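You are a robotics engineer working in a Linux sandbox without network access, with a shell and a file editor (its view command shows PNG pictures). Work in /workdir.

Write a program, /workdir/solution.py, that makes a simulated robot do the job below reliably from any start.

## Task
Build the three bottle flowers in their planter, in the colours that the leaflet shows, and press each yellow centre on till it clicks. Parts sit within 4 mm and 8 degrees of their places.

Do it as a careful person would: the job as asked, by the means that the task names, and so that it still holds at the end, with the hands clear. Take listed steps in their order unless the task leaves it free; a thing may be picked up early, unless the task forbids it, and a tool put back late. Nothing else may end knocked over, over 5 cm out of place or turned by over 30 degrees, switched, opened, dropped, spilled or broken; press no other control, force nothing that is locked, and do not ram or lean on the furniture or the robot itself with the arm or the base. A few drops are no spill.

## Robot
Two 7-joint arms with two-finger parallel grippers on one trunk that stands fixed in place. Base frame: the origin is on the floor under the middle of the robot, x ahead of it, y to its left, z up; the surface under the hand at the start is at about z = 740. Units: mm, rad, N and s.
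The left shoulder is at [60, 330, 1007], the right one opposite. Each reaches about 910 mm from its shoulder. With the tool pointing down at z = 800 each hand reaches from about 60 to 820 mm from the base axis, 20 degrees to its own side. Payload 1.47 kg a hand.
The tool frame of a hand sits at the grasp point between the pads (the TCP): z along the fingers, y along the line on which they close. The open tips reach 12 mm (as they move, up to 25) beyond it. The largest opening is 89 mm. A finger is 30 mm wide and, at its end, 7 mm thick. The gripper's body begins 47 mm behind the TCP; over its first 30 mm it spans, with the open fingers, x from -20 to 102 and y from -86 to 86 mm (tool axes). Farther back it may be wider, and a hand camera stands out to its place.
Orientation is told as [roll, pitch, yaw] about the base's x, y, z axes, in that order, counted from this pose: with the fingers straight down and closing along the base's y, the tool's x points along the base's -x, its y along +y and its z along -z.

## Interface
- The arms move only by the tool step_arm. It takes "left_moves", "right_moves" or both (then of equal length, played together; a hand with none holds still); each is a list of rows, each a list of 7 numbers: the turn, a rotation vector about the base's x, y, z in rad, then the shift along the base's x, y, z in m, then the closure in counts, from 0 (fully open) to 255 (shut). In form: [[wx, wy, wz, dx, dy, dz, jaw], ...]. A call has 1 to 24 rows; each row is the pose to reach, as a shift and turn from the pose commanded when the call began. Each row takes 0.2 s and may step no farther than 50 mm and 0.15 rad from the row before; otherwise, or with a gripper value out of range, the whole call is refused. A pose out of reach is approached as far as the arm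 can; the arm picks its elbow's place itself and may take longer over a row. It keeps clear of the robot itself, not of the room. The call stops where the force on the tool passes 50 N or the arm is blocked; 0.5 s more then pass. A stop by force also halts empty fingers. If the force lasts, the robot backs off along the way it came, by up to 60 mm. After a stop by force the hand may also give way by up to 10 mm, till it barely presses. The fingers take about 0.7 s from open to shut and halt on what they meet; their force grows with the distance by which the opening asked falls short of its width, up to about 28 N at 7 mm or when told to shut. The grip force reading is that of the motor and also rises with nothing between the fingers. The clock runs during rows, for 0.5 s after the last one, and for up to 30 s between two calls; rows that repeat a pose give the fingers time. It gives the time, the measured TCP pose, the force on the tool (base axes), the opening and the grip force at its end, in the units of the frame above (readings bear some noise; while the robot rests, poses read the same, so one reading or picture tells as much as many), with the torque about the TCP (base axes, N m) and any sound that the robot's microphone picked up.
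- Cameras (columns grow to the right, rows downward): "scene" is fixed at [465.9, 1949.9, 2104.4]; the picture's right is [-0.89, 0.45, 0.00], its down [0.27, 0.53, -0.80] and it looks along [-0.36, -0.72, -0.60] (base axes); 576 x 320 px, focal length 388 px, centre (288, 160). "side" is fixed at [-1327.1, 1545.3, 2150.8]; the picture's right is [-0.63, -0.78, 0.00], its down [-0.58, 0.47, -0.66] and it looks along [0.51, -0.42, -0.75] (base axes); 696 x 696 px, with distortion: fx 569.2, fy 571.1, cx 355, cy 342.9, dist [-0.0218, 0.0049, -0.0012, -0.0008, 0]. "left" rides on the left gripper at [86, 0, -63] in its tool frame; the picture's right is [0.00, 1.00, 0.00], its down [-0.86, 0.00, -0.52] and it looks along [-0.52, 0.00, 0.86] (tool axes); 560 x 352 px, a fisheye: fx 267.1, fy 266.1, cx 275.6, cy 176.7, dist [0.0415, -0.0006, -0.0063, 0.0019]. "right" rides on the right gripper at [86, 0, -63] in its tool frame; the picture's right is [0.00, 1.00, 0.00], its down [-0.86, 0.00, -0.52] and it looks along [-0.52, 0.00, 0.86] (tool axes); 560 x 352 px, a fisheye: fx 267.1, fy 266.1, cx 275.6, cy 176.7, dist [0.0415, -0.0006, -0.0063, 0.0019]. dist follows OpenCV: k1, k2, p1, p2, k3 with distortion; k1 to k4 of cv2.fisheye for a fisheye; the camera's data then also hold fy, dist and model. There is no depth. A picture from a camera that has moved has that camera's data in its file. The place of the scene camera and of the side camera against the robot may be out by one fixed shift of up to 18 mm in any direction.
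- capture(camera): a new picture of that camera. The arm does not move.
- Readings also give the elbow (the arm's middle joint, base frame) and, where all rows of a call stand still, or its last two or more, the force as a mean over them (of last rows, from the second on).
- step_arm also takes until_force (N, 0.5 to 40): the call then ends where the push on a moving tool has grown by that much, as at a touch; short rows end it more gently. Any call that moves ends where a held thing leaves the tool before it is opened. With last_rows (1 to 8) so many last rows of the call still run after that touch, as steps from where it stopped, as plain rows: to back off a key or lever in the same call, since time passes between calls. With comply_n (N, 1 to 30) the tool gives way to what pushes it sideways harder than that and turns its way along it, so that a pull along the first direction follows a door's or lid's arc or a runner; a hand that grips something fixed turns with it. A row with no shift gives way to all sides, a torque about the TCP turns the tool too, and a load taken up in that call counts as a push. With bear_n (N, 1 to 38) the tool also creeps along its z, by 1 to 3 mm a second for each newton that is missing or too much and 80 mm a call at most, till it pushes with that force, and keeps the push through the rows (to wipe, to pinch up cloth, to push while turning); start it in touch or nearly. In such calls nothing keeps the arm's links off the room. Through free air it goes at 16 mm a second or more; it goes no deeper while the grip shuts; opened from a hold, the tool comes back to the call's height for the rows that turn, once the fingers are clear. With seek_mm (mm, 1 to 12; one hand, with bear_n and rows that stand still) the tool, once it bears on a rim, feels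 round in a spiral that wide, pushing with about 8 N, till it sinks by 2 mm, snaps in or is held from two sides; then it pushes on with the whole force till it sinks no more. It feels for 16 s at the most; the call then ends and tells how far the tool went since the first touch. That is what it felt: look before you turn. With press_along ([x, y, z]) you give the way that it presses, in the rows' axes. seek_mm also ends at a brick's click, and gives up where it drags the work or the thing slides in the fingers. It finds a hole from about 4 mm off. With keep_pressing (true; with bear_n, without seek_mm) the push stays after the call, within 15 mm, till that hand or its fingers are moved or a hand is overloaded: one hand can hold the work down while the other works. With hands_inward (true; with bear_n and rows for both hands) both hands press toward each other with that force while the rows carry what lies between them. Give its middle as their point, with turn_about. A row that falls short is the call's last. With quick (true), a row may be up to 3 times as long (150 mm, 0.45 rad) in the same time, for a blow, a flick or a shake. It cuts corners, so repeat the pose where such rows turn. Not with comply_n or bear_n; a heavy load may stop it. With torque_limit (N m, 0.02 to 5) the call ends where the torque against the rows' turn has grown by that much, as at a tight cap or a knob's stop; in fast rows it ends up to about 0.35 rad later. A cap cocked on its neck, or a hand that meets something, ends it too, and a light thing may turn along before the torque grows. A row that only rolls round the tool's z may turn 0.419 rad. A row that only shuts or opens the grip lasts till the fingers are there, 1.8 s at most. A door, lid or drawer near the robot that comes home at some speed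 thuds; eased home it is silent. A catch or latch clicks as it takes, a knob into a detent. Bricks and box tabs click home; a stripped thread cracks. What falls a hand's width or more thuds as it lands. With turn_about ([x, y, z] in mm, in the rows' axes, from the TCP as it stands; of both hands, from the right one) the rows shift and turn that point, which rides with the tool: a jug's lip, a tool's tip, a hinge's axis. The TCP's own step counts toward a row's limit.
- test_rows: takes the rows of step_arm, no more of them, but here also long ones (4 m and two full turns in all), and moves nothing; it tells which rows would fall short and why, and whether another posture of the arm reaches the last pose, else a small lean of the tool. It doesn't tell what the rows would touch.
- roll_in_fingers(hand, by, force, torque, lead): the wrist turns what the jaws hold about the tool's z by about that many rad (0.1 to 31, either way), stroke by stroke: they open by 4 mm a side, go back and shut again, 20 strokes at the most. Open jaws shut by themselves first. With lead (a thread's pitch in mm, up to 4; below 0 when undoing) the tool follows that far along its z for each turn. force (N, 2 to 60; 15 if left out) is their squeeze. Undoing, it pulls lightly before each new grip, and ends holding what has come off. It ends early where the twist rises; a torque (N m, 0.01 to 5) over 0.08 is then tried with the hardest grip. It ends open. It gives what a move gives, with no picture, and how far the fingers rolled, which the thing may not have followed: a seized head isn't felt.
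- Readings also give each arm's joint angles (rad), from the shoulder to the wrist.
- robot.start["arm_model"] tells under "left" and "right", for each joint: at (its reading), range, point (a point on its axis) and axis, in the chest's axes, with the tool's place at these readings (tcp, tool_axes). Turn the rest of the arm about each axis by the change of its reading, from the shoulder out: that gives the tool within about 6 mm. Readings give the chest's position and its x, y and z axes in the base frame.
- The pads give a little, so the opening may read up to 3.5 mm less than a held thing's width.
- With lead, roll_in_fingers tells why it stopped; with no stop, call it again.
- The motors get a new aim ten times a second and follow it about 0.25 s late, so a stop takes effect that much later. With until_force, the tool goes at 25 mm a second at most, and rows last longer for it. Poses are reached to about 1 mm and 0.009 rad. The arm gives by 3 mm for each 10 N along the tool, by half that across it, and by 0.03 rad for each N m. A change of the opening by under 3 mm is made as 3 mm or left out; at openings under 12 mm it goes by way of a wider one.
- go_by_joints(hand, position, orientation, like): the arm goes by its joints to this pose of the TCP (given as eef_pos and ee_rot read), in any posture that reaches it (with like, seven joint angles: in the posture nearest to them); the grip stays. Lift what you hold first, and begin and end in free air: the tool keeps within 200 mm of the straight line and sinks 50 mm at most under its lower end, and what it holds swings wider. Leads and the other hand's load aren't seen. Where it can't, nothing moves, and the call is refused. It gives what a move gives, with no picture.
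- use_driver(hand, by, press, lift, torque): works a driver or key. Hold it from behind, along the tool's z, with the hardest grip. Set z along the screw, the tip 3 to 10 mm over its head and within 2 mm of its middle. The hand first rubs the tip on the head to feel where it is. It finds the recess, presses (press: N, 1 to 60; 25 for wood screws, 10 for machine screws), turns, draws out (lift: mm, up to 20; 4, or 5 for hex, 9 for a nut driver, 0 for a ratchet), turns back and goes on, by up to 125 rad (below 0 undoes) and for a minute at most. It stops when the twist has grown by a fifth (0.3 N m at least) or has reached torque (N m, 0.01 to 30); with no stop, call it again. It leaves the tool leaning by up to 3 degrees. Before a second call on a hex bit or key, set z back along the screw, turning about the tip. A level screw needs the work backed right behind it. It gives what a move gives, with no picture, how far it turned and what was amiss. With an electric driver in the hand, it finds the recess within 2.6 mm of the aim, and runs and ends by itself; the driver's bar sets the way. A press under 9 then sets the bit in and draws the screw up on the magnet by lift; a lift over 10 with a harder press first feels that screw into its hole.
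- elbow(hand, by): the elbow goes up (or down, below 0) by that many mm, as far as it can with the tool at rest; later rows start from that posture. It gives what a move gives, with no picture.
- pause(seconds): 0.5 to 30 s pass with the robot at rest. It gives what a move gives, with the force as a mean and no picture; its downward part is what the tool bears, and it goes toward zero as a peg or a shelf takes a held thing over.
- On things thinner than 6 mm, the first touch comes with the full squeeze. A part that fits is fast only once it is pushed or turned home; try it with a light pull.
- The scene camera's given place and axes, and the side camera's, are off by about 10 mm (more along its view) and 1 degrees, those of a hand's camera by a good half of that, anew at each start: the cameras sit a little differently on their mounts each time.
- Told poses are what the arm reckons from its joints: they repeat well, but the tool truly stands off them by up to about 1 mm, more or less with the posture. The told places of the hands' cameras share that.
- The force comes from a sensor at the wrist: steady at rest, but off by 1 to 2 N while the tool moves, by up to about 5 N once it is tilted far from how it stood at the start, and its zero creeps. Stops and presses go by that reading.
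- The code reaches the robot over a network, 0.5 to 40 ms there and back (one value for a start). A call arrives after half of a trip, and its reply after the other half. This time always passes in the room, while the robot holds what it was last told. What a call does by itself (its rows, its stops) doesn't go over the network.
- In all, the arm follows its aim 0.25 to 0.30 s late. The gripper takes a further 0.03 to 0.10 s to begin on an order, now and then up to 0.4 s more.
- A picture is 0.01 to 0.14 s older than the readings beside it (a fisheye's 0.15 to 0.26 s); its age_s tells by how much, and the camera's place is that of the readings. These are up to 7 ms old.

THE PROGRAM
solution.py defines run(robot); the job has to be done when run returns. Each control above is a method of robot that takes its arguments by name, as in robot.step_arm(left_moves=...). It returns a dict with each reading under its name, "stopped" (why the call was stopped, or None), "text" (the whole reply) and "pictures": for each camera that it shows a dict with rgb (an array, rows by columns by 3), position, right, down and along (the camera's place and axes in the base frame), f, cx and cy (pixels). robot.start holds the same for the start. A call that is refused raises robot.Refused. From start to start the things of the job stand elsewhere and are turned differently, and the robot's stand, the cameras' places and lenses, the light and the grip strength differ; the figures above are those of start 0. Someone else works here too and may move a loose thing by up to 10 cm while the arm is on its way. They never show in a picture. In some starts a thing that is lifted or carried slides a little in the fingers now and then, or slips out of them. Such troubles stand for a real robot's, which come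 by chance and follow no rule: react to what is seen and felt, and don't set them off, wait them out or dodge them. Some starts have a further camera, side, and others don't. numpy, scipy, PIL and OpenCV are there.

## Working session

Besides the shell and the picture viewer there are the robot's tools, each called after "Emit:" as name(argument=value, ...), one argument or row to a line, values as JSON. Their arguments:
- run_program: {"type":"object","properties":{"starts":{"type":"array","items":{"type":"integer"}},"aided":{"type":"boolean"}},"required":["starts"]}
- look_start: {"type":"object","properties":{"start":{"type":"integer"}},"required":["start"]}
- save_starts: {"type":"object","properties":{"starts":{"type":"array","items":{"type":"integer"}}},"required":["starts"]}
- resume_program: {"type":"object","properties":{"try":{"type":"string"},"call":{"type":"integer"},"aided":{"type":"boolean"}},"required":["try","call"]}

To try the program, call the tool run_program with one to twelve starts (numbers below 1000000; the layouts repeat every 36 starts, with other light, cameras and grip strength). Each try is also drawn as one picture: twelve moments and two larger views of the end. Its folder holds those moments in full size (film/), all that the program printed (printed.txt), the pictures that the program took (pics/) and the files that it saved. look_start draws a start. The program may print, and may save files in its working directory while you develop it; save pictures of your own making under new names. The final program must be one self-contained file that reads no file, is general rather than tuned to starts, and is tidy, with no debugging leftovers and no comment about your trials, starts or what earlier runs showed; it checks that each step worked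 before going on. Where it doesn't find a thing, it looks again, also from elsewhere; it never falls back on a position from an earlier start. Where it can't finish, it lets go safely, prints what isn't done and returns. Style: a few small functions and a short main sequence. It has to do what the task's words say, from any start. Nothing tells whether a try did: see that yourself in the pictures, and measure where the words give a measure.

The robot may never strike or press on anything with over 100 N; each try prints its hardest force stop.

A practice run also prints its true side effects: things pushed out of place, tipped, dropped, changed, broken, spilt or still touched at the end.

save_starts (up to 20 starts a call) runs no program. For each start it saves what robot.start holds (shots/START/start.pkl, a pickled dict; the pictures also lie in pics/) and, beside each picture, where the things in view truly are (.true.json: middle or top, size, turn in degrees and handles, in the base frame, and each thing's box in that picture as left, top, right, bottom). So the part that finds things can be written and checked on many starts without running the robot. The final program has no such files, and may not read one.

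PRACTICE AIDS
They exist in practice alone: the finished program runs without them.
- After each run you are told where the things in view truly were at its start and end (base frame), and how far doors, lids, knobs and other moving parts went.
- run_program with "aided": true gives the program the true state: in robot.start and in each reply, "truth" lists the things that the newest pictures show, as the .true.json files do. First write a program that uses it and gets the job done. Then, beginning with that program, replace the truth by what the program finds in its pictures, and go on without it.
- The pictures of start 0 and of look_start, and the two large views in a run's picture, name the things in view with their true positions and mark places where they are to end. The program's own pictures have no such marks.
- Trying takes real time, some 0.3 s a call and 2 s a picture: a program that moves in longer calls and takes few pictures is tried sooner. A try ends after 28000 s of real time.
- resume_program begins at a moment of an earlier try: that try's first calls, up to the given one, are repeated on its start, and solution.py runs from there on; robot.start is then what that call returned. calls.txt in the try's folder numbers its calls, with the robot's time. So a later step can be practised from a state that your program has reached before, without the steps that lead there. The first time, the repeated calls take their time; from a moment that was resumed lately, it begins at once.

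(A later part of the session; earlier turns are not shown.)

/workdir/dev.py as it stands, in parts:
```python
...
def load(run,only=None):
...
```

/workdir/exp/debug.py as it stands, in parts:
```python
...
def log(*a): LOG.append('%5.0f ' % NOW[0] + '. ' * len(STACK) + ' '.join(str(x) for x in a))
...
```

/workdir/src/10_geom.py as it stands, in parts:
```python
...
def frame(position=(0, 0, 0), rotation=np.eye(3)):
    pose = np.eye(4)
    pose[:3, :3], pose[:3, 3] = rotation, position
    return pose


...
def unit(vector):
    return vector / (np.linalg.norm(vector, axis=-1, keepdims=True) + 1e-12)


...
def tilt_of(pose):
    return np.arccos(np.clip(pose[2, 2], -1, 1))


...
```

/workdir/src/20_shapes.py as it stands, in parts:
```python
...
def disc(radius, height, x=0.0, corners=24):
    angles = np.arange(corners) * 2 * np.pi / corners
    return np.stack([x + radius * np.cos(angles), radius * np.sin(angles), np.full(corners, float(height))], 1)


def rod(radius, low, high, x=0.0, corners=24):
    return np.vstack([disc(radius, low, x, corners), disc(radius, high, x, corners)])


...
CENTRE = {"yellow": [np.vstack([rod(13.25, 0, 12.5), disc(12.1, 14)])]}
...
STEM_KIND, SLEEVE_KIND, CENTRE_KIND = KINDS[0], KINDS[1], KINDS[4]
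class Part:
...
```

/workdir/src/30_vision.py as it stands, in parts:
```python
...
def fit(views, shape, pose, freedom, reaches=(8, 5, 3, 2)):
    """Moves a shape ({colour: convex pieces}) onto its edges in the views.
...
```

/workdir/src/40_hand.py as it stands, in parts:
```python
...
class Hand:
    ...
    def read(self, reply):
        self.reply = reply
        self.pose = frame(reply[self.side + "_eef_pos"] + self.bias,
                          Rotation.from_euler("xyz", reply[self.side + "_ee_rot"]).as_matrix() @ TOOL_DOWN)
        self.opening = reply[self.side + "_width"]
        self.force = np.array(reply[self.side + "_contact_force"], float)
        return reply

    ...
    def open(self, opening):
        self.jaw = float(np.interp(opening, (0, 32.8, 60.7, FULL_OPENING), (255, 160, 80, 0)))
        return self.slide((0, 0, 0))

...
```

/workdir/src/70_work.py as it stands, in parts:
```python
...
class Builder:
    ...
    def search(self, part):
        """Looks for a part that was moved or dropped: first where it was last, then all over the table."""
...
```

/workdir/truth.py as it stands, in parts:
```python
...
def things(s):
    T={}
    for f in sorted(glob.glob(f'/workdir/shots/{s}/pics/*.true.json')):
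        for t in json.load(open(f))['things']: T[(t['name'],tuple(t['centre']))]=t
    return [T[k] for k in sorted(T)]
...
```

Emit:
run_program(
  starts=[71,75,83,86,90,74,103,94],
)

```text
start 71: the program ran to its end; ended at 875 s after 510 calls; force stops 0; side effects: none; picture: runs/021_start71/film.png
truly, at the start (base frame, mm): plaster planter middle [522.0, -79.0, 780.0], turned -70.0 degrees; flower stem middle [445.0, -463.0, 826.0], turned -90.0 degrees; leaf sleeve middle [437.0, -381.0, 787.0], turned -90.0 degrees; large petal ring middle [742.0, 305.0, 749.0], turned 10.0 degrees; small petal ring middle [716.0, 184.0, 749.0], turned 74.0 degrees; flower stem middle [530.0, -463.0, 826.0], turned -90.0 degrees; leaf sleeve middle [529.0, -381.0, 787.0], turned -90.0 degrees; large petal ring middle [378.0, 246.0, 751.0], turned 57.0 degrees; small petal ring middle [651.0, -62.0, 749.0], turned -101.0 degrees; flower stem middle [615.0, -462.0, 826.0], turned -90.0 degrees; leaf sleeve middle [621.0, -380.0, 787.0], turned -90.0 degrees; large petal ring middle [540.0, 272.0, 758.0], turned -90.0 degrees; small petal ring middle [397.0, -18.0, 749.0], turned -172.0 degrees; flower centre middle [675.0, -422.0, 753.0], turned 148.0 degrees; flower centre middle [705.0, -582.0, 747.0], turned -63.0 degrees; flower centre middle [384.0, -172.0, 747.0], turned 108.0 degrees
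truly, at the end (base frame, mm): plaster planter middle [522.0, -79.0, 780.0], turned -70.0 degrees; flower stem middle [554.0, -167.0, 833.0], turned -63.0 degrees; leaf sleeve middle [490.0, 9.0, 838.0], turned -45.0 degrees; large petal ring middle [489.0, 9.0, 885.0], turned -10.0 degrees; small petal ring middle [491.0, 10.0, 904.0], turned 32.0 degrees; flower stem middle [490.0, 9.0, 847.0], turned -101.0 degrees; leaf sleeve middle [523.0, -79.0, 858.0], turned -45.0 degrees; large petal ring middle [522.0, -78.0, 905.0], turned 50.0 degrees; small petal ring middle [522.0, -80.0, 924.0], turned -113.0 degrees; flower stem middle [522.0, -78.0, 867.0], turned -95.0 degrees; leaf sleeve middle [555.0, -168.0, 824.0], turned -44.0 degrees; large petal ring middle [554.0, -167.0, 871.0], turned 170.0 degrees; small petal ring middle [553.0, -167.0, 890.0], turned 176.0 degrees; flower centre middle [490.0, 9.0, 921.0], turned 138.0 degrees; flower centre middle [554.0, -167.0, 907.0], turned -66.0 degrees; flower centre middle [522.0, -79.0, 941.0], turned 110.0 degrees
All three flowers are built.
real 1566 cpu 88 pics 119

start 75: the program ran to its end; ended at 888 s after 512 calls; force stops 0; side effects: none; picture: runs/021_start75/film.png
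truly, at the start (base frame, mm): plaster planter middle [600.0, 4.0, 780.0], turned -85.0 degrees; flower stem middle [469.0, -413.0, 826.0], turned -94.0 degrees; leaf sleeve middle [468.0, -330.0, 787.0], turned -94.0 degrees; large petal ring middle [763.0, 468.0, 749.0], turned 7.0 degrees; small petal ring middle [481.0, 177.0, 758.0], turned 95.0 degrees; flower stem middle [554.0, -419.0, 826.0], turned -94.0 degrees; leaf sleeve middle [560.0, -337.0, 787.0], turned -94.0 degrees; large petal ring middle [610.0, 528.0, 749.0], turned -67.0 degrees; small petal ring middle [724.0, -96.0, 749.0], turned -111.0 degrees; flower stem middle [639.0, -425.0, 826.0], turned -94.0 degrees; leaf sleeve middle [652.0, -343.0, 787.0], turned -94.0 degrees; large petal ring middle [626.0, 360.0, 759.0], turned -111.0 degrees; small petal ring middle [488.0, 324.0, 758.0], turned 100.0 degrees; flower centre middle [472.0, 58.0, 747.0], turned -129.0 degrees; flower centre middle [443.0, -58.0, 747.0], turned -178.0 degrees; flower centre middle [700.0, -213.0, 756.0], turned 106.0 degrees
truly, at the end (base frame, mm): plaster planter middle [600.0, 4.0, 780.0], turned -85.0 degrees; flower stem middle [608.0, -89.0, 833.0], turned -69.0 degrees; leaf sleeve middle [609.0, -90.0, 824.0], turned -59.0 degrees; large petal ring middle [592.0, 98.0, 885.0], turned -26.0 degrees; small petal ring middle [592.0, 100.0, 904.0], turned 85.0 degrees; flower stem middle [600.0, 4.0, 867.0], turned -70.0 degrees; leaf sleeve middle [600.0, 4.0, 858.0], turned -60.0 degrees; large petal ring middle [600.0, 5.0, 905.0], turned -84.0 degrees; small petal ring middle [599.0, 3.0, 924.0], turned -127.0 degrees; flower stem middle [592.0, 98.0, 847.0], turned -48.0 degrees; leaf sleeve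 middle [592.0, 97.0, 838.0], turned -60.0 degrees; large petal ring middle [609.0, -89.0, 871.0], turned 155.0 degrees; small petal ring middle [608.0, -89.0, 890.0], turned 161.0 degrees; flower centre middle [592.0, 98.0, 921.0], turned -119.0 degrees; flower centre middle [600.0, 4.0, 941.0], turned -175.0 degrees; flower centre middle [609.0, -89.0, 907.0], turned 103.0 degrees
All three flowers are built.
real 1572 cpu 87 pics 119

start 83: the program ran to its end; ended at 858 s after 496 calls; force stops 0; side effects: none; picture: runs/021_start83/film.png
truly, at the start (base frame, mm): plaster planter middle [504.0, -78.0, 780.0], turned -89.0 degrees; flower stem middle [400.0, -499.0, 826.0], turned -89.0 degrees; leaf sleeve middle [391.0, -417.0, 787.0], turned -89.0 degrees; large petal ring middle [376.0, -29.0, 749.0], turned 24.0 degrees; small petal ring middle [621.0, 51.0, 749.0], turned 105.0 degrees; flower stem middle [485.0, -497.0, 826.0], turned -89.0 degrees; leaf sleeve middle [483.0, -415.0, 787.0], turned -89.0 degrees; large petal ring middle [385.0, 332.0, 758.0], turned 108.0 degrees; small petal ring middle [638.0, 353.0, 750.0], turned -171.0 degrees; flower stem middle [570.0, -495.0, 826.0], turned -89.0 degrees; leaf sleeve middle [575.0, -413.0, 787.0], turned -89.0 degrees; large petal ring middle [363.0, 143.0, 758.0], turned -133.0 degrees; small petal ring middle [537.0, 371.0, 749.0], turned 140.0 degrees; flower centre middle [738.0, -407.0, 747.0], turned -174.0 degrees; flower centre middle [401.0, -190.0, 747.0], turned 51.0 degrees; flower centre middle [626.0, -153.0, 747.0], turned -29.0 degrees
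truly, at the end (base frame, mm): plaster planter middle [504.0, -78.0, 780.0], turned -89.0 degrees; leaf sleeve middle [507.0, -173.0, 824.0], turned -63.0 degrees; large petal ring middle [501.0, 16.0, 885.0], turned 31.0 degrees; small petal ring middle [500.0, 17.0, 904.0], turned 157.0 degrees; leaf sleeve middle [504.0, -79.0, 858.0], turned -64.0 degrees; large petal ring middle [505.0, -79.0, 905.0], turned 31.0 degrees; small petal ring middle [504.0, -79.0, 924.0], turned -128.0 degrees; flower stem middle [501.0, 16.0, 847.0], turned -89.0 degrees; leaf sleeve middle [502.0, 15.0, 838.0], turned -63.0 degrees; large petal ring middle [507.0, -172.0, 871.0], turned 151.0 degrees; small petal ring middle [508.0, -172.0, 890.0], turned 14.0 degrees; flower centre middle [505.0, -78.0, 941.0], turned -163.0 degrees; flower centre middle [501.0, 16.0, 921.0], turned 90.0 degrees; flower centre middle [506.0, -172.0, 907.0], turned -16.0 degrees; flower second parts board middle [483.0, -402.0, 756.0], turned -89.0 degrees
All three flowers are built.
real 1535 cpu 94 pics 119

start 86: the program ran to its end; ended at 1000 s after 560 calls; force stops 0; side effects: none; picture: runs/021_start86/film.png
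truly, at the start (base frame, mm): plaster planter middle [486.0, 30.0, 780.0], turned -85.0 degrees; flower stem middle [423.0, -338.0, 826.0], turned -90.0 degrees; leaf sleeve middle [416.0, -256.0, 787.0], turned -90.0 degrees; large petal ring middle [689.0, 551.0, 749.0], turned 75.0 degrees; small petal ring middle [329.0, 170.0, 749.0], turned 84.0 degrees; flower stem middle [508.0, -338.0, 826.0], turned -90.0 degrees; leaf sleeve middle [508.0, -256.0, 787.0], turned -90.0 degrees; large petal ring middle [341.0, 328.0, 755.0], turned -64.0 degrees; small petal ring middle [443.0, 519.0, 749.0], turned -177.0 degrees; flower stem middle [593.0, -338.0, 826.0], turned -90.0 degrees; leaf sleeve middle [600.0, -256.0, 787.0], turned -90.0 degrees; large petal ring middle [490.0, 422.0, 758.0], turned -90.0 degrees; small petal ring middle [632.0, 114.0, 749.0], turned 63.0 degrees; flower centre middle [384.0, 62.0, 747.0], turned 11.0 degrees; flower centre middle [408.0, -68.0, 747.0], turned -65.0 degrees; flower centre middle [542.0, -424.0, 747.0], turned 13.0 degrees
truly, at the end (base frame, mm): plaster planter middle [486.0, 30.0, 780.0], turned -85.0 degrees; flower stem middle [479.0, 125.0, 847.0], turned -49.0 degrees; leaf sleeve middle [480.0, 124.0, 838.0], turned -60.0 degrees; large petal ring middle [480.0, 125.0, 885.0], turned 34.0 degrees; small petal ring middle [480.0, 127.0, 904.0], turned 89.0 degrees; flower stem middle [487.0, 31.0, 867.0], turned -70.0 degrees; leaf sleeve middle [487.0, 30.0, 858.0], turned -59.0 degrees; large petal ring middle [487.0, 31.0, 905.0], turned -147.0 degrees; small petal ring middle [486.0, 32.0, 924.0], turned 158.0 degrees; flower stem middle [494.0, -63.0, 833.0], turned -50.0 degrees; leaf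 sleeve middle [494.0, -64.0, 824.0], turned -62.0 degrees; large petal ring middle [495.0, -63.0, 872.0], turned -145.0 degrees; small petal ring middle [495.0, -64.0, 890.0], turned -56.0 degrees; flower centre middle [480.0, 125.0, 921.0], turned -5.0 degrees; flower centre middle [487.0, 31.0, 941.0], turned -175.0 degrees; flower centre middle [494.0, -63.0, 907.0], turned 70.0 degrees
Going on after a setback: the fingers missed the purple large ring
All three flowers are built.
real 1695 cpu 158 pics 130

start 90: the program ran to its end; ended at 858 s after 494 calls; force stops 0; side effects: none; picture: runs/021_start90/film.png
truly, at the start (base frame, mm): plaster planter middle [673.0, -107.0, 780.0], turned -73.0 degrees; flower stem middle [555.0, -495.0, 826.0], turned -90.0 degrees; leaf sleeve middle [548.0, -413.0, 787.0], turned -90.0 degrees; large petal ring middle [724.0, 334.0, 758.0], turned -72.0 degrees; small petal ring middle [451.0, 217.0, 750.0], turned 33.0 degrees; flower stem middle [640.0, -495.0, 826.0], turned -90.0 degrees; leaf sleeve middle [640.0, -413.0, 787.0], turned -90.0 degrees; large petal ring middle [518.0, -67.0, 749.0], turned 63.0 degrees; small petal ring middle [741.0, 89.0, 758.0], turned -30.0 degrees; flower stem middle [725.0, -495.0, 826.0], turned -90.0 degrees; leaf sleeve middle [732.0, -413.0, 787.0], turned -90.0 degrees; large petal ring middle [607.0, 275.0, 758.0], turned -88.0 degrees; small petal ring middle [492.0, 58.0, 752.0], turned -76.0 degrees; flower centre middle [846.0, -555.0, 747.0], turned 86.0 degrees; flower centre middle [793.0, -34.0, 747.0], turned 5.0 degrees; flower centre middle [607.0, -580.0, 747.0], turned 65.0 degrees
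truly, at the end (base frame, mm): plaster planter middle [673.0, -107.0, 780.0], turned -73.0 degrees; flower stem middle [646.0, -17.0, 847.0], turned -85.0 degrees; leaf sleeve middle [673.0, -108.0, 858.0], turned -49.0 degrees; large petal ring middle [646.0, -18.0, 885.0], turned -133.0 degrees; small petal ring middle [648.0, -17.0, 904.0], turned 28.0 degrees; flower stem middle [673.0, -108.0, 867.0], turned -82.0 degrees; leaf sleeve middle [646.0, -18.0, 838.0], turned -49.0 degrees; large petal ring middle [673.0, -107.0, 905.0], turned 107.0 degrees; small petal ring middle [674.0, -107.0, 924.0], turned 29.0 degrees; flower stem middle [699.0, -197.0, 833.0], turned -85.0 degrees; leaf sleeve middle [700.0, -198.0, 824.0], turned -49.0 degrees; large petal ring middle [700.0, -197.0, 871.0], turned -72.0 degrees; small petal ring middle [701.0, -198.0, 890.0], turned -43.0 degrees; flower centre middle [673.0, -108.0, 941.0], turned 111.0 degrees; flower centre middle [646.0, -17.0, 921.0], turned 5.0 degrees; flower centre middle [699.0, -197.0, 907.0], turned 74.0 degrees
All three flowers are built.
real 1526 cpu 84 pics 120

start 74: the program ran to its end; ended at 1352 s after 770 calls; force stops 0; side effects: none; picture: runs/021_start74/film.png
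truly, at the start (base frame, mm): plaster planter middle [682.0, 52.0, 780.0], turned -97.0 degrees; flower stem middle [605.0, -345.0, 826.0], turned -90.0 degrees; leaf sleeve middle [598.0, -263.0, 787.0], turned -90.0 degrees; large petal ring middle [734.0, 402.0, 758.0], turned 99.0 degrees; small petal ring middle [567.0, 114.0, 749.0], turned -109.0 degrees; flower stem middle [690.0, -345.0, 826.0], turned -90.0 degrees; leaf sleeve middle [690.0, -263.0, 787.0], turned -90.0 degrees; large petal ring middle [551.0, 324.0, 758.0], turned -17.0 degrees; small petal ring middle [813.0, 41.0, 749.0], turned 87.0 degrees; flower stem middle [775.0, -345.0, 826.0], turned -90.0 degrees; leaf sleeve middle [782.0, -263.0, 787.0], turned -90.0 degrees; large petal ring middle [711.0, 572.0, 749.0], turned -86.0 degrees; small petal ring middle [730.0, 308.0, 758.0], turned -77.0 degrees; flower centre middle [655.0, -452.0, 747.0], turned -55.0 degrees; flower centre middle [742.0, -409.0, 747.0], turned -23.0 degrees; flower centre middle [537.0, -55.0, 747.0], turned -87.0 degrees
truly, at the end (base frame, mm): plaster planter middle [682.0, 52.0, 780.0], turned -97.0 degrees; leaf sleeve middle [694.0, 144.0, 838.0], turned -72.0 degrees; large petal ring middle [694.0, 145.0, 885.0], turned 83.0 degrees; small petal ring middle [695.0, 143.0, 904.0], turned -67.0 degrees; flower stem middle [682.0, 51.0, 867.0], turned -30.0 degrees; leaf sleeve middle [670.0, -43.0, 824.0], turned -72.0 degrees; large petal ring middle [682.0, 51.0, 905.0], turned -96.0 degrees; small petal ring middle [683.0, 53.0, 924.0], turned 77.0 degrees; flower stem middle [670.0, -42.0, 833.0], turned -129.0 degrees; leaf sleeve middle [682.0, 51.0, 858.0], turned -72.0 degrees; large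 petal ring middle [671.0, -42.0, 871.0], turned -38.0 degrees; small petal ring middle [670.0, -44.0, 890.0], turned -140.0 degrees; flower centre middle [671.0, -42.0, 907.0], turned -57.0 degrees; flower centre middle [682.0, 51.0, 941.0], turned -40.0 degrees; flower centre middle [694.0, 145.0, 921.0], turned -82.0 degrees
Going on after a setback: the fingers missed the yellow centre
All three flowers are built.
real 2614 cpu 100 pics 138

start 103: the program ran to its end; ended at 850 s after 486 calls; force stops 0; side effects: none; picture: runs/021_start103/film.png
truly, at the start (base frame, mm): plaster planter middle [459.0, 91.0, 780.0], turned -76.0 degrees; flower stem middle [389.0, -287.0, 826.0], turned -90.0 degrees; leaf sleeve middle [381.0, -205.0, 787.0], turned -90.0 degrees; large petal ring middle [606.0, 274.0, 751.0], turned 130.0 degrees; small petal ring middle [325.0, 55.0, 749.0], turned 11.0 degrees; flower stem middle [474.0, -286.0, 826.0], turned -90.0 degrees; leaf sleeve middle [473.0, -204.0, 787.0], turned -90.0 degrees; large petal ring middle [360.0, 471.0, 758.0], turned -79.0 degrees; small petal ring middle [345.0, 228.0, 749.0], turned 88.0 degrees; flower stem middle [559.0, -286.0, 826.0], turned -90.0 degrees; leaf sleeve middle [565.0, -204.0, 787.0], turned -90.0 degrees; large petal ring middle [491.0, 497.0, 758.0], turned -91.0 degrees; small petal ring middle [628.0, 575.0, 749.0], turned -62.0 degrees; flower centre middle [659.0, -31.0, 747.0], turned -6.0 degrees; flower centre middle [598.0, -117.0, 756.0], turned 63.0 degrees; flower centre middle [620.0, -239.0, 753.0], turned 44.0 degrees
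truly, at the end (base frame, mm): plaster planter middle [460.0, 91.0, 780.0], turned -76.0 degrees; flower stem middle [483.0, 0.0, 833.0], turned -61.0 degrees; leaf sleeve middle [437.0, 181.0, 838.0], turned -51.0 degrees; large petal ring middle [437.0, 182.0, 885.0], turned 164.0 degrees; small petal ring middle [438.0, 181.0, 904.0], turned -46.0 degrees; flower stem middle [437.0, 182.0, 847.0], turned -56.0 degrees; leaf sleeve middle [460.0, 91.0, 858.0], turned -52.0 degrees; large petal ring middle [459.0, 92.0, 905.0], turned -76.0 degrees; small petal ring middle [459.0, 94.0, 924.0], turned 98.0 degrees; flower stem middle [459.0, 91.0, 867.0], turned -66.0 degrees; leaf sleeve middle [483.0, 0.0, 824.0], turned -51.0 degrees; large petal ring middle [483.0, 1.0, 871.0], turned -136.0 degrees; small petal ring middle [483.0, -1.0, 890.0], turned -118.0 degrees; flower centre middle [437.0, 182.0, 921.0], turned -3.0 degrees; flower centre middle [483.0, 0.0, 907.0], turned 78.0 degrees; flower centre middle [459.0, 92.0, 941.0], turned 42.0 degrees
All three flowers are built.
real 1536 cpu 95 pics 119

start 94: the program ran to its end; ended at 872 s after 501 calls; force stops 0; side effects: none; picture: runs/021_start94/film.png
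truly, at the start (base frame, mm): plaster planter middle [478.0, 126.0, 780.0], turned -86.0 degrees; flower stem middle [439.0, -280.0, 826.0], turned -87.0 degrees; leaf sleeve middle [427.0, -199.0, 787.0], turned -87.0 degrees; large petal ring middle [605.0, 621.0, 749.0], turned -104.0 degrees; small petal ring middle [573.0, 199.0, 749.0], turned 107.0 degrees; flower stem middle [524.0, -275.0, 826.0], turned -87.0 degrees; leaf sleeve middle [519.0, -193.0, 787.0], turned -87.0 degrees; large petal ring middle [362.0, 533.0, 758.0], turned 74.0 degrees; small petal ring middle [367.0, 116.0, 749.0], turned 8.0 degrees; flower stem middle [609.0, -270.0, 826.0], turned -87.0 degrees; leaf sleeve middle [611.0, -188.0, 787.0], turned -87.0 degrees; large petal ring middle [759.0, 446.0, 749.0], turned -111.0 degrees; small petal ring middle [577.0, 307.0, 758.0], turned 114.0 degrees; flower centre middle [527.0, -475.0, 747.0], turned -146.0 degrees; flower centre middle [340.0, -310.0, 747.0], turned 1.0 degrees; flower centre middle [426.0, -76.0, 756.0], turned -135.0 degrees
truly, at the end (base frame, mm): plaster planter middle [478.0, 126.0, 780.0], turned -86.0 degrees; flower stem middle [478.0, 126.0, 867.0], turned -90.0 degrees; leaf sleeve middle [472.0, 219.0, 838.0], turned -61.0 degrees; large petal ring middle [472.0, 220.0, 885.0], turned -146.0 degrees; small petal ring middle [470.0, 220.0, 904.0], turned 160.0 degrees; flower stem middle [472.0, 220.0, 847.0], turned -29.0 degrees; leaf sleeve middle [478.0, 125.0, 858.0], turned -61.0 degrees; large petal ring middle [478.0, 126.0, 905.0], turned -26.0 degrees; small petal ring middle [479.0, 125.0, 924.0], turned -56.0 degrees; flower stem middle [484.0, 32.0, 833.0], turned -111.0 degrees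; leaf sleeve middle [485.0, 32.0, 824.0], turned -60.0 degrees; large petal ring middle [485.0, 32.0, 871.0], turned 155.0 degrees; small petal ring middle [484.0, 34.0, 890.0], turned 88.0 degrees; flower centre middle [484.0, 32.0, 907.0], turned -148.0 degrees; flower centre middle [478.0, 126.0, 941.0], turned 30.0 degrees; flower centre middle [472.0, 219.0, 921.0], turned -135.0 degrees
All three flowers are built.
real 1548 cpu 90 pics 119
```

```bash
cd /workdir; rm -rf keep/src_v4; cp -r src keep/src_v4; grep -E "^ *[0-9]+ (\. )*(add|put_on|thread|lower|press|SETBACK|search|bring|rearrange)" runs/021_start74/log.txt | awk '{printf "%s %s%s; ", $1, $(NF-1)=="."?"":$(NF-1)" ", $NF}' | cut -c1-2500; echo; cat sm.py | head -20
```

```text
61 small ring; 120 add stem; 152 put_on 2; 152 bring 2; 160 thread 27; 170 lower; 178 add stem; 201 put_on 0; 201 bring 0; 210 thread 27; 219 lower; 227 add stem; 247 put_on 1; 247 bring 1; 256 thread 27; 265 lower; 274 add sleeve; 308 put_on 2; 308 bring 2; 319 thread 27; 328 lower; 341 add sleeve; 368 put_on 1; 368 bring 1; 376 thread 27; 386 lower; 399 add sleeve; 416 put_on 0; 416 bring 0; 423 thread 27; 433 lower; 446 large ring; 472 put_on 1; 472 bring 1; 480 thread 27; 491 lower; 499 large ring; 522 put_on 0; 522 bring 0; 536 thread 27; 545 lower; 554 large ring; 575 put_on 2; 575 bring 2; 582 thread 27; 591 lower; 600 small ring; 622 put_on 2; 622 bring 2; 629 thread 27; 637 lower; 645 small ring; 663 put_on 0; 663 bring 0; 672 thread 27; 682 lower; 689 small ring; 709 put_on 1; 709 bring 1; 718 thread 27; 727 lower; 734 add centre; 766 put_on 1; 766 bring 1; 776 thread 27; 954 bring 1; 958 thread 54; 1158 press; 1171 add centre; 1204 put_on 2; 1204 bring 2; 1213 thread 27; 1220 press; 1233 add centre; 1262 yellow centre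; 1262 yellow centre; 1262 yellow centre; 1262 yellow centre; 1294 add centre; 1316 put_on 0; 1316 bring 0; 1325 thread 27; 1332 press; 

import sys,re,glob
for d in sorted(sum((glob.glob(f'runs/{a}*') for a in sys.argv[1:]),[])):
    L=open(d+'/log.txt').read().split('\n'); out=[]; cur=None; ph=''
    for l in L:
        m=re.match(r' *(\d+) ((?:\. )*)(.*)',l)
        if not m: continue
        t,txt=int(m[1]),m[3]; w=txt.split()
        if w[0] in('fetch','search'): cur=dict(t=t,name=('S:' if w[0]=='search' else '')+w[1][:2]+w[2][:2],tr=0,notes=[],sh=[],g=''); out.append(cur)
        if w[0] in 'inspect bring thread lower press let_go put_aside check'.split(): ph=w[0]
        if w[0]=='grip' and ph=='let_go': cur['notes'].append(f'REGRIP@{t}')
        if w[0]=='press_with_fingertips': cur['notes'].append('TIPS')
        if w[0]=='put_aside' and cur: cur['notes'].append('ASIDE')
        if cur is None: continue
        if w[0]=='put_on': cur['name']+=w[1]
        if w[0]=='pic' and ph=='thread': cur['tr']+=1
        if w[0] in 'lr' and ph=='thread': cur['g']=w[0]+re.search(r' l(\d+)',txt)[1]
        if w[0]=='settle' and ph in('inspect','let_go') and 'ax[0. 0. -1.]' not in txt: cur['sh'].append(float(w[-1]))
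        if w[0]=='SETBACK' and txt not in cur['notes']: cur['notes'].append(txt)
        if 'heard' in txt: cur['notes'].append(txt[txt.index('heard')+7:][:30])
        if w[0] in 'lr' and 'stopped' in txt and 'changed by as' not in txt: cur['notes'].append(f'@{t}'+txt[txt.index('stopped'):][:120])
```

```bash
cd /workdir && awk '$1>=734 && $1<=812' runs/021_start74/log.txt | sed 's/elb.*j6 [0-9.]*//; s/\. //g' | cut -c1-130; echo ...; grep -E "pic|settle|fit" runs/021_start74/log.txt | awk '$1>812 && $1<=1160' | sed 's/\. //g' | cut -c1-120; awk '$1>=1148 && $1<=1170' runs/021_start74/log.txt | sed 's/elb.*j6 [0-9.]*//; s/\. //g' | cut -c1-130
```

```text
  734 l [ 681.2   50 1002.8] h-37 l17 F [ 0  0 -0.1] w 26.7  
  734 sits white small ring
  734 pic 100
  734 settle ['white'] [681.8  51.3 916.5] ax[00.] yaw 4 d [ 0.2 -0.1  0.4] share 0.94
  734 add centre
  742 l [ 627.4  125.8 1098.7] h-27 l16 F [ 0.2 -0.3  0.1] w 26.7  
  744 l [ 476  341.1 1098.9] h-0 l10 F [0.1 0.1 0] w 26.7  
  746 l [ 379.4  479.3 1099.4] h17 l6 F [ 0.2 -0.2 -0.1] w 26.7  
  746 fetch yellow centre 1
  747 r [ 380.9 -480.1 1100] h-17 l6 F [-0.4  0 -0.1] w 40.7  
  747 inspect yellow centre
  750 r [ 557.8 -445 1100.2] h26 l18 F [-0.4  0 -0.4] w 40.7  
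  752 r [ 681 -420.5 1048.5] h55 l26 F [-0.4 -0.1 -0.2] w 40.7  
  754 r [ 680.7 -421.2  858.4] h55 l26 F [-0.4  0.1 -0.2] w 40.7  
  754 pic 101
  756 r [ 737.4 -411  818.7] h55 l26 F [-0.4  0.2 -0.4] w 40.7  
  756 pic 102
  756 settle ['yellow'] [ 740.9 -411.7  742.2] ax[-0.4 18.2] yaw -2 d [ 0.2 -2  0.3] share 0.84
  756 fit ['yellow'] [ 740.9 -411.7  742.2] ax[-0.4 18.2] yaw -2 d [000.] share 0.88
  756 grip yellow centre
  759 r [ 735.4 -405.8  801.8] h72 l18 F [-0.9 -0.1 -0.4] w 40.7  
  762 r [ 738.5 -406.8  772] h72 l18 F [-0.4  0 -0.1] w 40.7  
  764 r [ 738.5 -406.8  772] h72 l18 F [-0.5  0 -0.2] w 27.2  
  766 r [ 735.5 -405.9  802.1] h72 l18 F [-0.5 -0.3 -0.4] w 27.2  
  766 pic 103
  766 fit ['yellow'] [-10.7  -0.5  29] ax[ 0.5  0 -0.8] yaw 110 d [ 1.8 -0.9  1.5] share 0.92
  766 settle ['yellow'] [-10.6  -0.7  29] ax[ 0.5  0 -0.8] yaw 110 d [ 0.1 -0.2 -0] share 0.95
  766 fit ['yellow'] [-10.7  -0.5  29] ax[ 0.5  0 -0.8] yaw 110 d [000.] share 0.92
  766 put_on 1
  766 bring 1
  769 r [ 737 -405.9  986.2] h72 l18 F [-0.7  0 -0.4] w 27.2  
  770 r [ 695.1 -243.7 1002.9] h70 l23 F [-0.5  0.1 -0.3] w 27.2  
  773 r [ 630.6    9 1002.8] h66 l31 F [-0.6 -0.2 -0.7] w 27.2  
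  774 r [ 626.4   26.5 1003.2] h65 l32 F [-0.1 -0.3 -0.5] w 27.2  
  774 pic 104
  774 settle ['yellow'] [-10.6  -0.6  29.2] ax[ 0.5  0 -0.8] yaw 110 d [ 0.1 -0  0.1] share 0.88
  774 fit ['yellow'] [-10.7  -0.5  29] ax[ 0.5  0 -0.8] yaw 110 d [000.] share 0.85
  776 r [668.9   1.1 989.4] h65 l32 F [-0.6 -0.1 -0.4] w 27.2  
  776 pic 105
  776 settle ['yellow'] [-10.2  -0.5  28.9] ax[ 0.5  0 -0.9] yaw 109 d [ 0.4  0 -0.2] share 0.89
  776 fit ['yellow'] [-10.7  -0.5  29] ax[ 0.5  0 -0.8] yaw 110 d [000.] share 0.86
  776 fit ['yellow'] [680.9  51.5 790.6] ax[00.] yaw -97 d [-0.1 -0 -0.1] share 0.86
  776 thread 27
  778 r [678.5  45.4 986.5] h65 l32 F [-0.2  0 -0.4] w 27.2  
  778 pic 106
  778 settle ['yellow'] [-10.7  -0.7  29.2] ax[ 0.5  0 -0.8] yaw 109 d [-0 -0.1  0.2] share 0.89
  778 fit ['yellow'] [-10.7  -0.5  29] ax[ 0.5  0 -0.8] yaw 110 d [000.] share 0.86
  780 r [678.8  45.8 980] h65 l32 F [-0.5 -0.2 -0.2] w 27.2  
  783 r [678.2  45.3 971.5] h65 l32 F [-0.4 -0.1  2.9] w 27.2  
  785 r [679.1  45.9 971.3] h65 l32 F [ 0 -0.3  4.7] w 27.2  
  786 r [678.1  45.5 973.4] h65 l32 F [-0.1  0.1 -0.2] w 27.2  
  788 r [678.7  44.7 977.5] h65 l32 F [-0.4  0 -0.2] w 27.2  
  791 r [677.4  43.8 971.3] h65 l32 F [-0.2  0.2  2.1] w 27.2  
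  792 r [678  44.7 971] h65 l32 F [-0.4  0.3  4.9] w 27.2  
  794 r [677.9  44.9 974.2] h65 l32 F [-0.6  0 -0.4] w 27.2  
  795 r [679.2  47.5 977.8] h65 l32 F [-0.8 -0.4 -0.3] w 27.2  
  798 r [678.7  46.8 971.2] h65 l32 F [-0.3 -0.3  3.3] w 27.2  
  800 r [679.9  46.9 971.2] h65 l32 F [-0.3 -0.4  5.4] w 27.2  
  801 r [679  46.4 974.3] h65 l32 F [-0.5 -0.1 -0.7] w 27.2  
  802 r [679.4  44.6 977.6] h65 l32 F [-0.2  0.4 -0.8] w 27.2  
  805 r [680.3  44.4 971.3] h65 l32 F [-0.3  0  2.9] w 27.2  
  807 r [679.2  44.7 971.1] h65 l32 F [ 0 -0.2  4.6] w 27.2  
  809 r [678  44.4 974.5] h65 l32 F [-0.4 -0.1 -0.7] w 27.2  
  810 r [677.6  45.7 977.5] h65 l32 F [-0.6 -0.1 -0.6] w 27.2  
...
  844 pic 107
  844 fit ['yellow'] [-10.7  -0.7  29.2] ax[ 0.5  0 -0.8] yaw 110 d [-0.1 -0.1  0.2] share 0.87
  844 settle ['yellow'] [-10.8  -0.7  29.4] ax[ 0.5  0 -0.9] yaw 109 d [-0.1 -0  0.1] share 0.86
  844 fit ['yellow'] [-10.7  -0.7  29.2] ax[ 0.5  0 -0.8] yaw 110 d [000.] share 0.86
  907 pic 108
  907 fit ['yellow'] [-10.7  -0.7  29.3] ax[ 0.5  0 -0.9] yaw 109 d [000.] share 0.88
  907 settle ['yellow'] [-10.7  -0.7  29.3] ax[ 0.5  0 -0.9] yaw 109 d [-0  0  0.1] share 0.88
  907 fit ['yellow'] [-10.7  -0.7  29.3] ax[ 0.5  0 -0.9] yaw 109 d [000.] share 0.88
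  956 pic 109
  956 settle ['yellow'] [-10.7  -0.6  30.4] ax[ 0.3  0 -0.9] yaw 111 d [0 0.1 1.2] share 0.82
  956 fit ['yellow'] [-10.7  -0.7  29.3] ax[ 0.5  0 -0.9] yaw 109 d [000.] share 0.71
  958 pic 110
  958 settle ['yellow'] [-10.3  -0.6  29] ax[ 0.5  0 -0.9] yaw 109 d [ 0.4  0.1 -0.3] share 0.90
  958 fit ['yellow'] [-10.7  -0.7  29.3] ax[ 0.5  0 -0.9] yaw 109 d [000.] share 0.85
  958 fit ['yellow'] [680.6  51.8 790.7] ax[00.] yaw -97 d [-0.4  0.3  0] share 0.77
  960 pic 111
  960 settle ['yellow'] [-10.8  -0.6  29.5] ax[ 0.5  0 -0.9] yaw 109 d [-0.1  0.1  0.2] share 0.88
  960 fit ['yellow'] [-10.7  -0.7  29.3] ax[ 0.5  0 -0.9] yaw 109 d [000.] share 0.85
 1020 pic 112
 1020 fit ['yellow'] [-10.8  -0.6  29.5] ax[ 0.5  0 -0.9] yaw 109 d [-0.1  0.1  0.2] share 0.88
 1020 settle ['yellow'] [-10.9  -0.6  29.6] ax[ 0.5  0 -0.9] yaw 109 d [-0.1  0  0.1] share 0.89
 1020 fit ['yellow'] [-10.8  -0.6  29.5] ax[ 0.5  0 -0.9] yaw 109 d [000.] share 0.88
 1077 pic 113
 1077 fit ['yellow'] [-10.8  -0.5  29.6] ax[ 0.5  0 -0.9] yaw 109 d [-0  0.1  0.1] share 0.87
 1077 settle ['yellow'] [-10.9  -0.5  29.7] ax[ 0.5  0 -0.9] yaw 109 d [-0.1  0  0.1] share 0.87
 1077 fit ['yellow'] [-10.8  -0.5  29.6] ax[ 0.5  0 -0.9] yaw 109 d [000.] share 0.87
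 1124 pic 114
 1124 fit ['yellow'] [-11.1  -0.7  29.8] ax[ 0.5  0 -0.9] yaw 110 d [-0.2 -0.1  0.2] share 0.85
 1124 settle ['yellow'] [-11.2  -0.7  30] ax[ 0.5  0 -0.9] yaw 110 d [-0.1 -0  0.2] share 0.85
 1124 fit ['yellow'] [-11.1  -0.7  29.8] ax[ 0.5  0 -0.9] yaw 110 d [000.] share 0.84
 1148 r [682.9  51.2 977.7] h60 l30 F [-0.5 -0.3  0.7] w 27.2  TOUCH
 1149 r [682.2  51.1 981.6] h60 l30 F [-0.4 -0.1 -0.4] w 27.2  
 1150 r [680.4  52.4 980.7] h59 l30 F [-0.3 -0.2 -0.1] w 27.2  
 1152 r [680.1  52.3 978] h59 l30 F [-0.1 -0.2  1.2] w 27.2  TOUCH
 1154 r [679.8  52.4 982] h59 l30 F [-0.7 -0.4 -0.2] w 27.2  
 1155 r [680.8  44.1 980.7] h60 l29 F [-0.4 -0.4 -0.4] w 27.2  
 1158 r [681.4  45.6 971.1] h60 l30 F [-0.4  0  1.6] w 27.2  
 1158 press
 1160 r [681.3  44.4 970.6] h60 l30 F [-0.4 -0.2  9.1] w 27.2  
 1162 r [680.7  44.6 970.4] h60 l30 F [-0.3 -0.5 11.7] w 27.2  
 1163 r [681.1  43.8 970.2] h60 l31 F [-0.5 -0.5 13.9] w 27.2  
 1165 r [680.9  43.9 970] h60 l31 F [-0.4 -0.5 15.8] w 27.2  
 1166 r [680  43.8 963.2] h60 l30 F [-0.8 -0.2 12.5] w 26.7   heard: snap
 1168 r [681.8  45 963.7] h60 l30 F [-0.4  0.1  3.5] w 26.7  
 1168 let_go
 1169 r [681.3  44.9 961.8] h60 l30 F [-0.5 -0.2  0] w 40.7  
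```

```bash
cd /workdir && ls runs/021_start74 | head; cat truth.py | head -20; grep -n "def load" -A14 dev.py; python3 - <<'P'
import truth
print([t for t in truth.things(2) if 'centre' in str(t)][:1] if isinstance(truth.things(2),list) else list(truth.things(2).items())[-1])
P
```

```text
calls.txt
film
film.png
log.txt
pics
printed.txt
shots.pkl
solution.py
import json,glob,pickle
def things(s):
    T={}
    for f in sorted(glob.glob(f'/workdir/shots/{s}/pics/*.true.json')):
        for t in json.load(open(f))['things']: T[(t['name'],tuple(t['centre']))]=t
    return [T[k] for k in sorted(T)]
def start(s): return pickle.load(open(f'/workdir/shots/{s}/start.pkl','rb'))
60:def load(run,only=None):
61-    S=pickle.load(open(glob.glob(f'/workdir/runs/{run}/shots.pkl')[-1],'rb')); out=[]
62-    for side in ('left','right'):
63-        own=[s for s in S if s['side']==side]
64-        if len(own)>=7 and abs(turn_vector((inverse(CAMERA)@own[-1]['camera'])[:3,:3])).max()<1e-6:
65-            pics=[s['pic'] for s in own[3:7]]; c=own[-1]['camera']; c=c@frame(rotation=turn(turn_by_features(pics,c)))
66-            c=seat_by_fingers(dict(pics[0],rgb=np.median([p['rgb'] for p in pics],axis=0)),c)
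67-            h=Hand.__new__(Hand); h.camera,h.balance=c,np.ones(3); b=table_balance([h.view(p,88.9) for p in pics])
68-            for s in own: s['camera'],s['balance']=c,b
69-    for s in S:
70-        if only and only not in s['name']: continue
71-        h=Hand.__new__(Hand); h.camera,h.balance=s['camera'],s['balance']; v=h.view(s['pic'],s['opening']); v.name,v.side,v.tool,v.opening=s['name'],s['side'],s['pose'],s['opening']; out.append(v)
72-    return out
73-def u8(v): return np.clip(v.rgb,0,255).astype(np.uint8)
[{'name': 'flower centre', 'centre': [537.0, -55.0, 747.0], 'size': [27.0, 27.0, 14.0], 'yaw': -87.0, 'tilt': 0, 'foot_top_z': [740.0, 754.0], 'box': [256, 397, 264, 405]}]
```

```bash
cd /workdir && cat > cap_eval.py <<'P'
from dev import *
import re, truth
def inspections(run, word='centre'):
    L=open(f'runs/{run}/log.txt').read().split('\n'); out=[]
    for i,l in enumerate(L):
        if 'inspect' in l and word in l:
            pics=[]
            for m in L[i+1:i+30]:
                g=re.search(r'pic (\d+)',m)
                if g: pics.append(int(g[1]))
                if 'settle' in m:
                    p,a=[np.array(x.split(),float) for x in re.findall(r'\[([-\d. ]+)\]',m)[:2]]
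                    out.append((pics,p,a,float(m.split()[-1]))); break
    return out
def cases():
  for d in sorted(glob.glob('runs/019*')+glob.glob('runs/02*')):
    run=d[5:]; s=int(run.split('start')[1])%36; T=[t for t in truth.things(s) if t['name']=='flower centre']; V=None
    for pics,p,a,share in inspections(run):
        t=min(T,key=lambda t:np.linalg.norm(np.array(t['centre'][:2])-p[:2]))
        if np.linalg.norm(np.array(t['centre'][:2])-p[:2])>9 or share<.3: continue
        V=V or load(run); yield run,[V[k] for k in pics],p,a,share,t
if __name__=='__main__':
  part=Part(CENTRE_KIND,'yellow')
  for run,vs,p,a,share,t in cases():
    flat,fs=fit(vs,CENTRE,frame(p),(5,5,4,0,0,0),(14,8,4,2.5,2))
    tilt=np.hypot(*a[:2])
    if tilt>4 or t['tilt']>0 or fs<share-.04: print(run,'true tilt',t['tilt'],'z',t['centre'][2],'| est %.0f share %.2f low %.1f| flat %.2f z %.1f'%(tilt,share,p[2]-13*np.sin(np.radians(tilt)),fs,flat[2,3]),flush=True)
    else: print('.',end='')
P
python3 cap_eval.py
```

```text
019_start56 true tilt 0 z 747.0 | est 7 share 0.94 low 738.1| flat 0.88 z 739.4
..019_start57 true tilt 0 z 747.0 | est 8 share 0.88 low 739.4| flat 0.78 z 741.3
019_start57 true tilt 26 z 752.0 | est 28 share 0.92 low 741.3| flat 0.67 z 745.3
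019_start57 true tilt 0 z 747.0 | est 18 share 0.74 low 739.1| flat 0.70 z 742.5
019_start58 true tilt 0 z 747.0 | est 5 share 0.90 low 740.6| flat 0.87 z 741.4
.019_start58 true tilt 0 z 756.0 | est 6 share 0.81 low 749.8| flat 0.80 z 751.0
...019_start60 true tilt 26 z 752.0 | est 23 share 0.87 low 741.4| flat 0.65 z 743.9
..019_start61 true tilt 0 z 747.0 | est 9 share 0.95 low 741.1| flat 0.91 z 742.9
.019_start61 true tilt 0 z 747.0 | est 6 share 0.89 low 739.3| flat 0.90 z 739.6
019_start62 true tilt 0 z 747.0 | est 8 share 0.97 low 739.0| flat 0.89 z 740.4
019_start62 true tilt 0 z 747.0 | est 9 share 0.96 low 737.7| flat 0.94 z 739.8
.020_start63 true tilt 0 z 747.0 | est 8 share 0.94 low 739.7| flat 0.87 z 741.3
020_start63 true tilt 0 z 747.0 | est 6 share 0.89 low 739.7| flat 0.83 z 740.8
020_start63 true tilt 0 z 747.0 | est 5 share 0.88 low 740.7| flat 0.87 z 741.5
020_start64 true tilt 0 z 747.0 | est 6 share 0.96 low 740.3| flat 0.92 z 741.2
020_start64 true tilt 0 z 747.0 | est 7 share 0.91 low 739.2| flat 0.88 z 740.7
.020_start65 true tilt 0 z 747.0 | est 4 share 0.91 low 739.1| flat 0.89 z 740.0
020_start65 true tilt 0 z 747.0 | est 10 share 0.45 low 742.3| flat 0.44 z 744.1
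020_start65 true tilt 0 z 747.0 | est 5 share 0.85 low 739.0| flat 0.82 z 739.7
020_start66 true tilt 0 z 747.0 | est 9 share 0.86 low 741.9| flat 0.82 z 743.1
020_start66 true tilt 0 z 747.0 | est 13 share 0.87 low 739.1| flat 0.80 z 740.7
020_start66 true tilt 0 z 747.0 | est 5 share 0.83 low 740.2| flat 0.82 z 741.2
020_start67 true tilt 0 z 747.0 | est 4 share 0.86 low 741.2| flat 0.86 z 741.7
020_start67 true tilt 34 z 753.0 | est 33 share 0.84 low 741.1| flat 0.67 z 746.4
.020_start68 true tilt 0 z 747.0 | est 10 share 0.96 low 739.4| flat 0.82 z 741.2
.020_start68 true tilt 0 z 747.0 | est 5 share 0.96 low 740.2| flat 0.93 z 741.3
020_start69 true tilt 0 z 747.0 | est 5 share 0.97 low 739.2| flat 0.93 z 739.6
020_start69 true tilt 0 z 747.0 | est 4 share 0.94 low 740.3| flat 0.91 z 741.0
.....021_start103 true tilt 34 z 753.0 | est 31 share 0.92 low 741.6| flat 0.60 z 747.4
.021_start71 true tilt 35 z 753.0 | est 33 share 0.96 low 742.3| flat 0.67 z 748.0
021_start71 true tilt 0 z 747.0 | est 4 share 0.88 low 742.4| flat 0.87 z 743.6
.021_start74 true tilt 0 z 747.0 | est 18 share 0.84 low 738.1| flat 0.81 z 741.2
.021_start74 true tilt 0 z 747.0 | est 6 share 0.86 low 739.8| flat 0.82 z 741.0
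021_start75 true tilt 0 z 747.0 | est 10 share 0.94 low 738.2| flat 0.90 z 740.4
..021_start83 true tilt 0 z 747.0 | est 11 share 0.90 low 741.1| flat 0.84 z 742.9
021_start83 true tilt 0 z 747.0 | est 7 share 0.93 low 739.8| flat 0.89 z 741.3
021_start83 true tilt 0 z 747.0 | est 6 share 0.88 low 740.8| flat 0.86 z 741.9
021_start86 true tilt 0 z 747.0 | est 5 share 0.61 low 740.4| flat 0.65 z 741.0
021_start86 true tilt 0 z 747.0 | est 7 share 0.94 low 738.8| flat 0.96 z 740.1
..021_start90 true tilt 0 z 747.0 | est 4 share 0.96 low 741.0| flat 0.92 z 742.0
.021_start94 true tilt 0 z 747.0 | est 6 share 0.90 low 741.0| flat 0.88 z 742.2
..
```

```bash
cd /workdir && cat > cap_shape.py <<'P'
from cap_eval import *
import pickle,os
C=[]
for run,vs,p,a,share,t in cases():
    if t['tilt']==0 and share>.8:
        for v in vs: v.maps={}; 
        C.append((vs,p,a,t))
    if len(C)>=28: break
def cap(r,h1,r2,h2,low=0): return {'yellow':[np.vstack([rod(r,low,h1),disc(r2,h2)])]}
for par in [(13.25,12.5,12.1,14),(13.25,14,13.25,14),(13.25,11,11,14),(13.25,10,12,13),(13.25,8,11,14),(13.25,11,12.1,12.5),(13,12.5,12,14),(13.5,12.5,12.3,14),(13.25,13.5,12.1,15),(13.25,12.5,12.1,14,1.5)]:
    R=[]
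    for vs,p,a,t in C:
        flat,fs=fit(vs,cap(*par),frame(p),(5,5,4,0,0,0),(8,4,2.5,2)); fr,s=fit(vs,cap(*par),flat,(5,5,4,.2,.2,0),(4,2.5,2))
        toward=unit((vs[-1].pose[:3,3]-p)*(1,1,0)); R.append((fs,s,np.degrees(fr[:3,2]@toward),np.degrees(tilt_of(fr)),flat[2,3]-t['foot_top_z'][0]))
    print(par,np.mean(R,0).round(2),flush=True)
P
python3 cap_shape.py
```

```text
(13.25, 12.5, 12.1, 14) [0.87 0.9  1.81 3.88 0.94]
(13.25, 14, 13.25, 14) [ 0.86  0.89  2.9   4.75 -0.46]
(13.25, 11, 11, 14) [0.87 0.89 1.28 3.53 2.32]
(13.25, 10, 12, 13) [0.86 0.87 1.23 3.33 3.09]
(13.25, 8, 11, 14) [0.83 0.84 2.2  3.59 4.58]
(13.25, 11, 12.1, 12.5) [0.87 0.88 1.27 3.54 2.31]
(13, 12.5, 12, 14) [ 0.83  0.85 -0.04  3.07  1.84]
(13.5, 12.5, 12.3, 14) [ 0.86  0.9   3.61  5.42 -0.  ]
(13.25, 13.5, 12.1, 15) [0.87 0.9  2.49 4.4  0.  ]
(13.25, 12.5, 12.1, 14, 1.5) [0.87 0.89 1.22 3.58 0.94]
```

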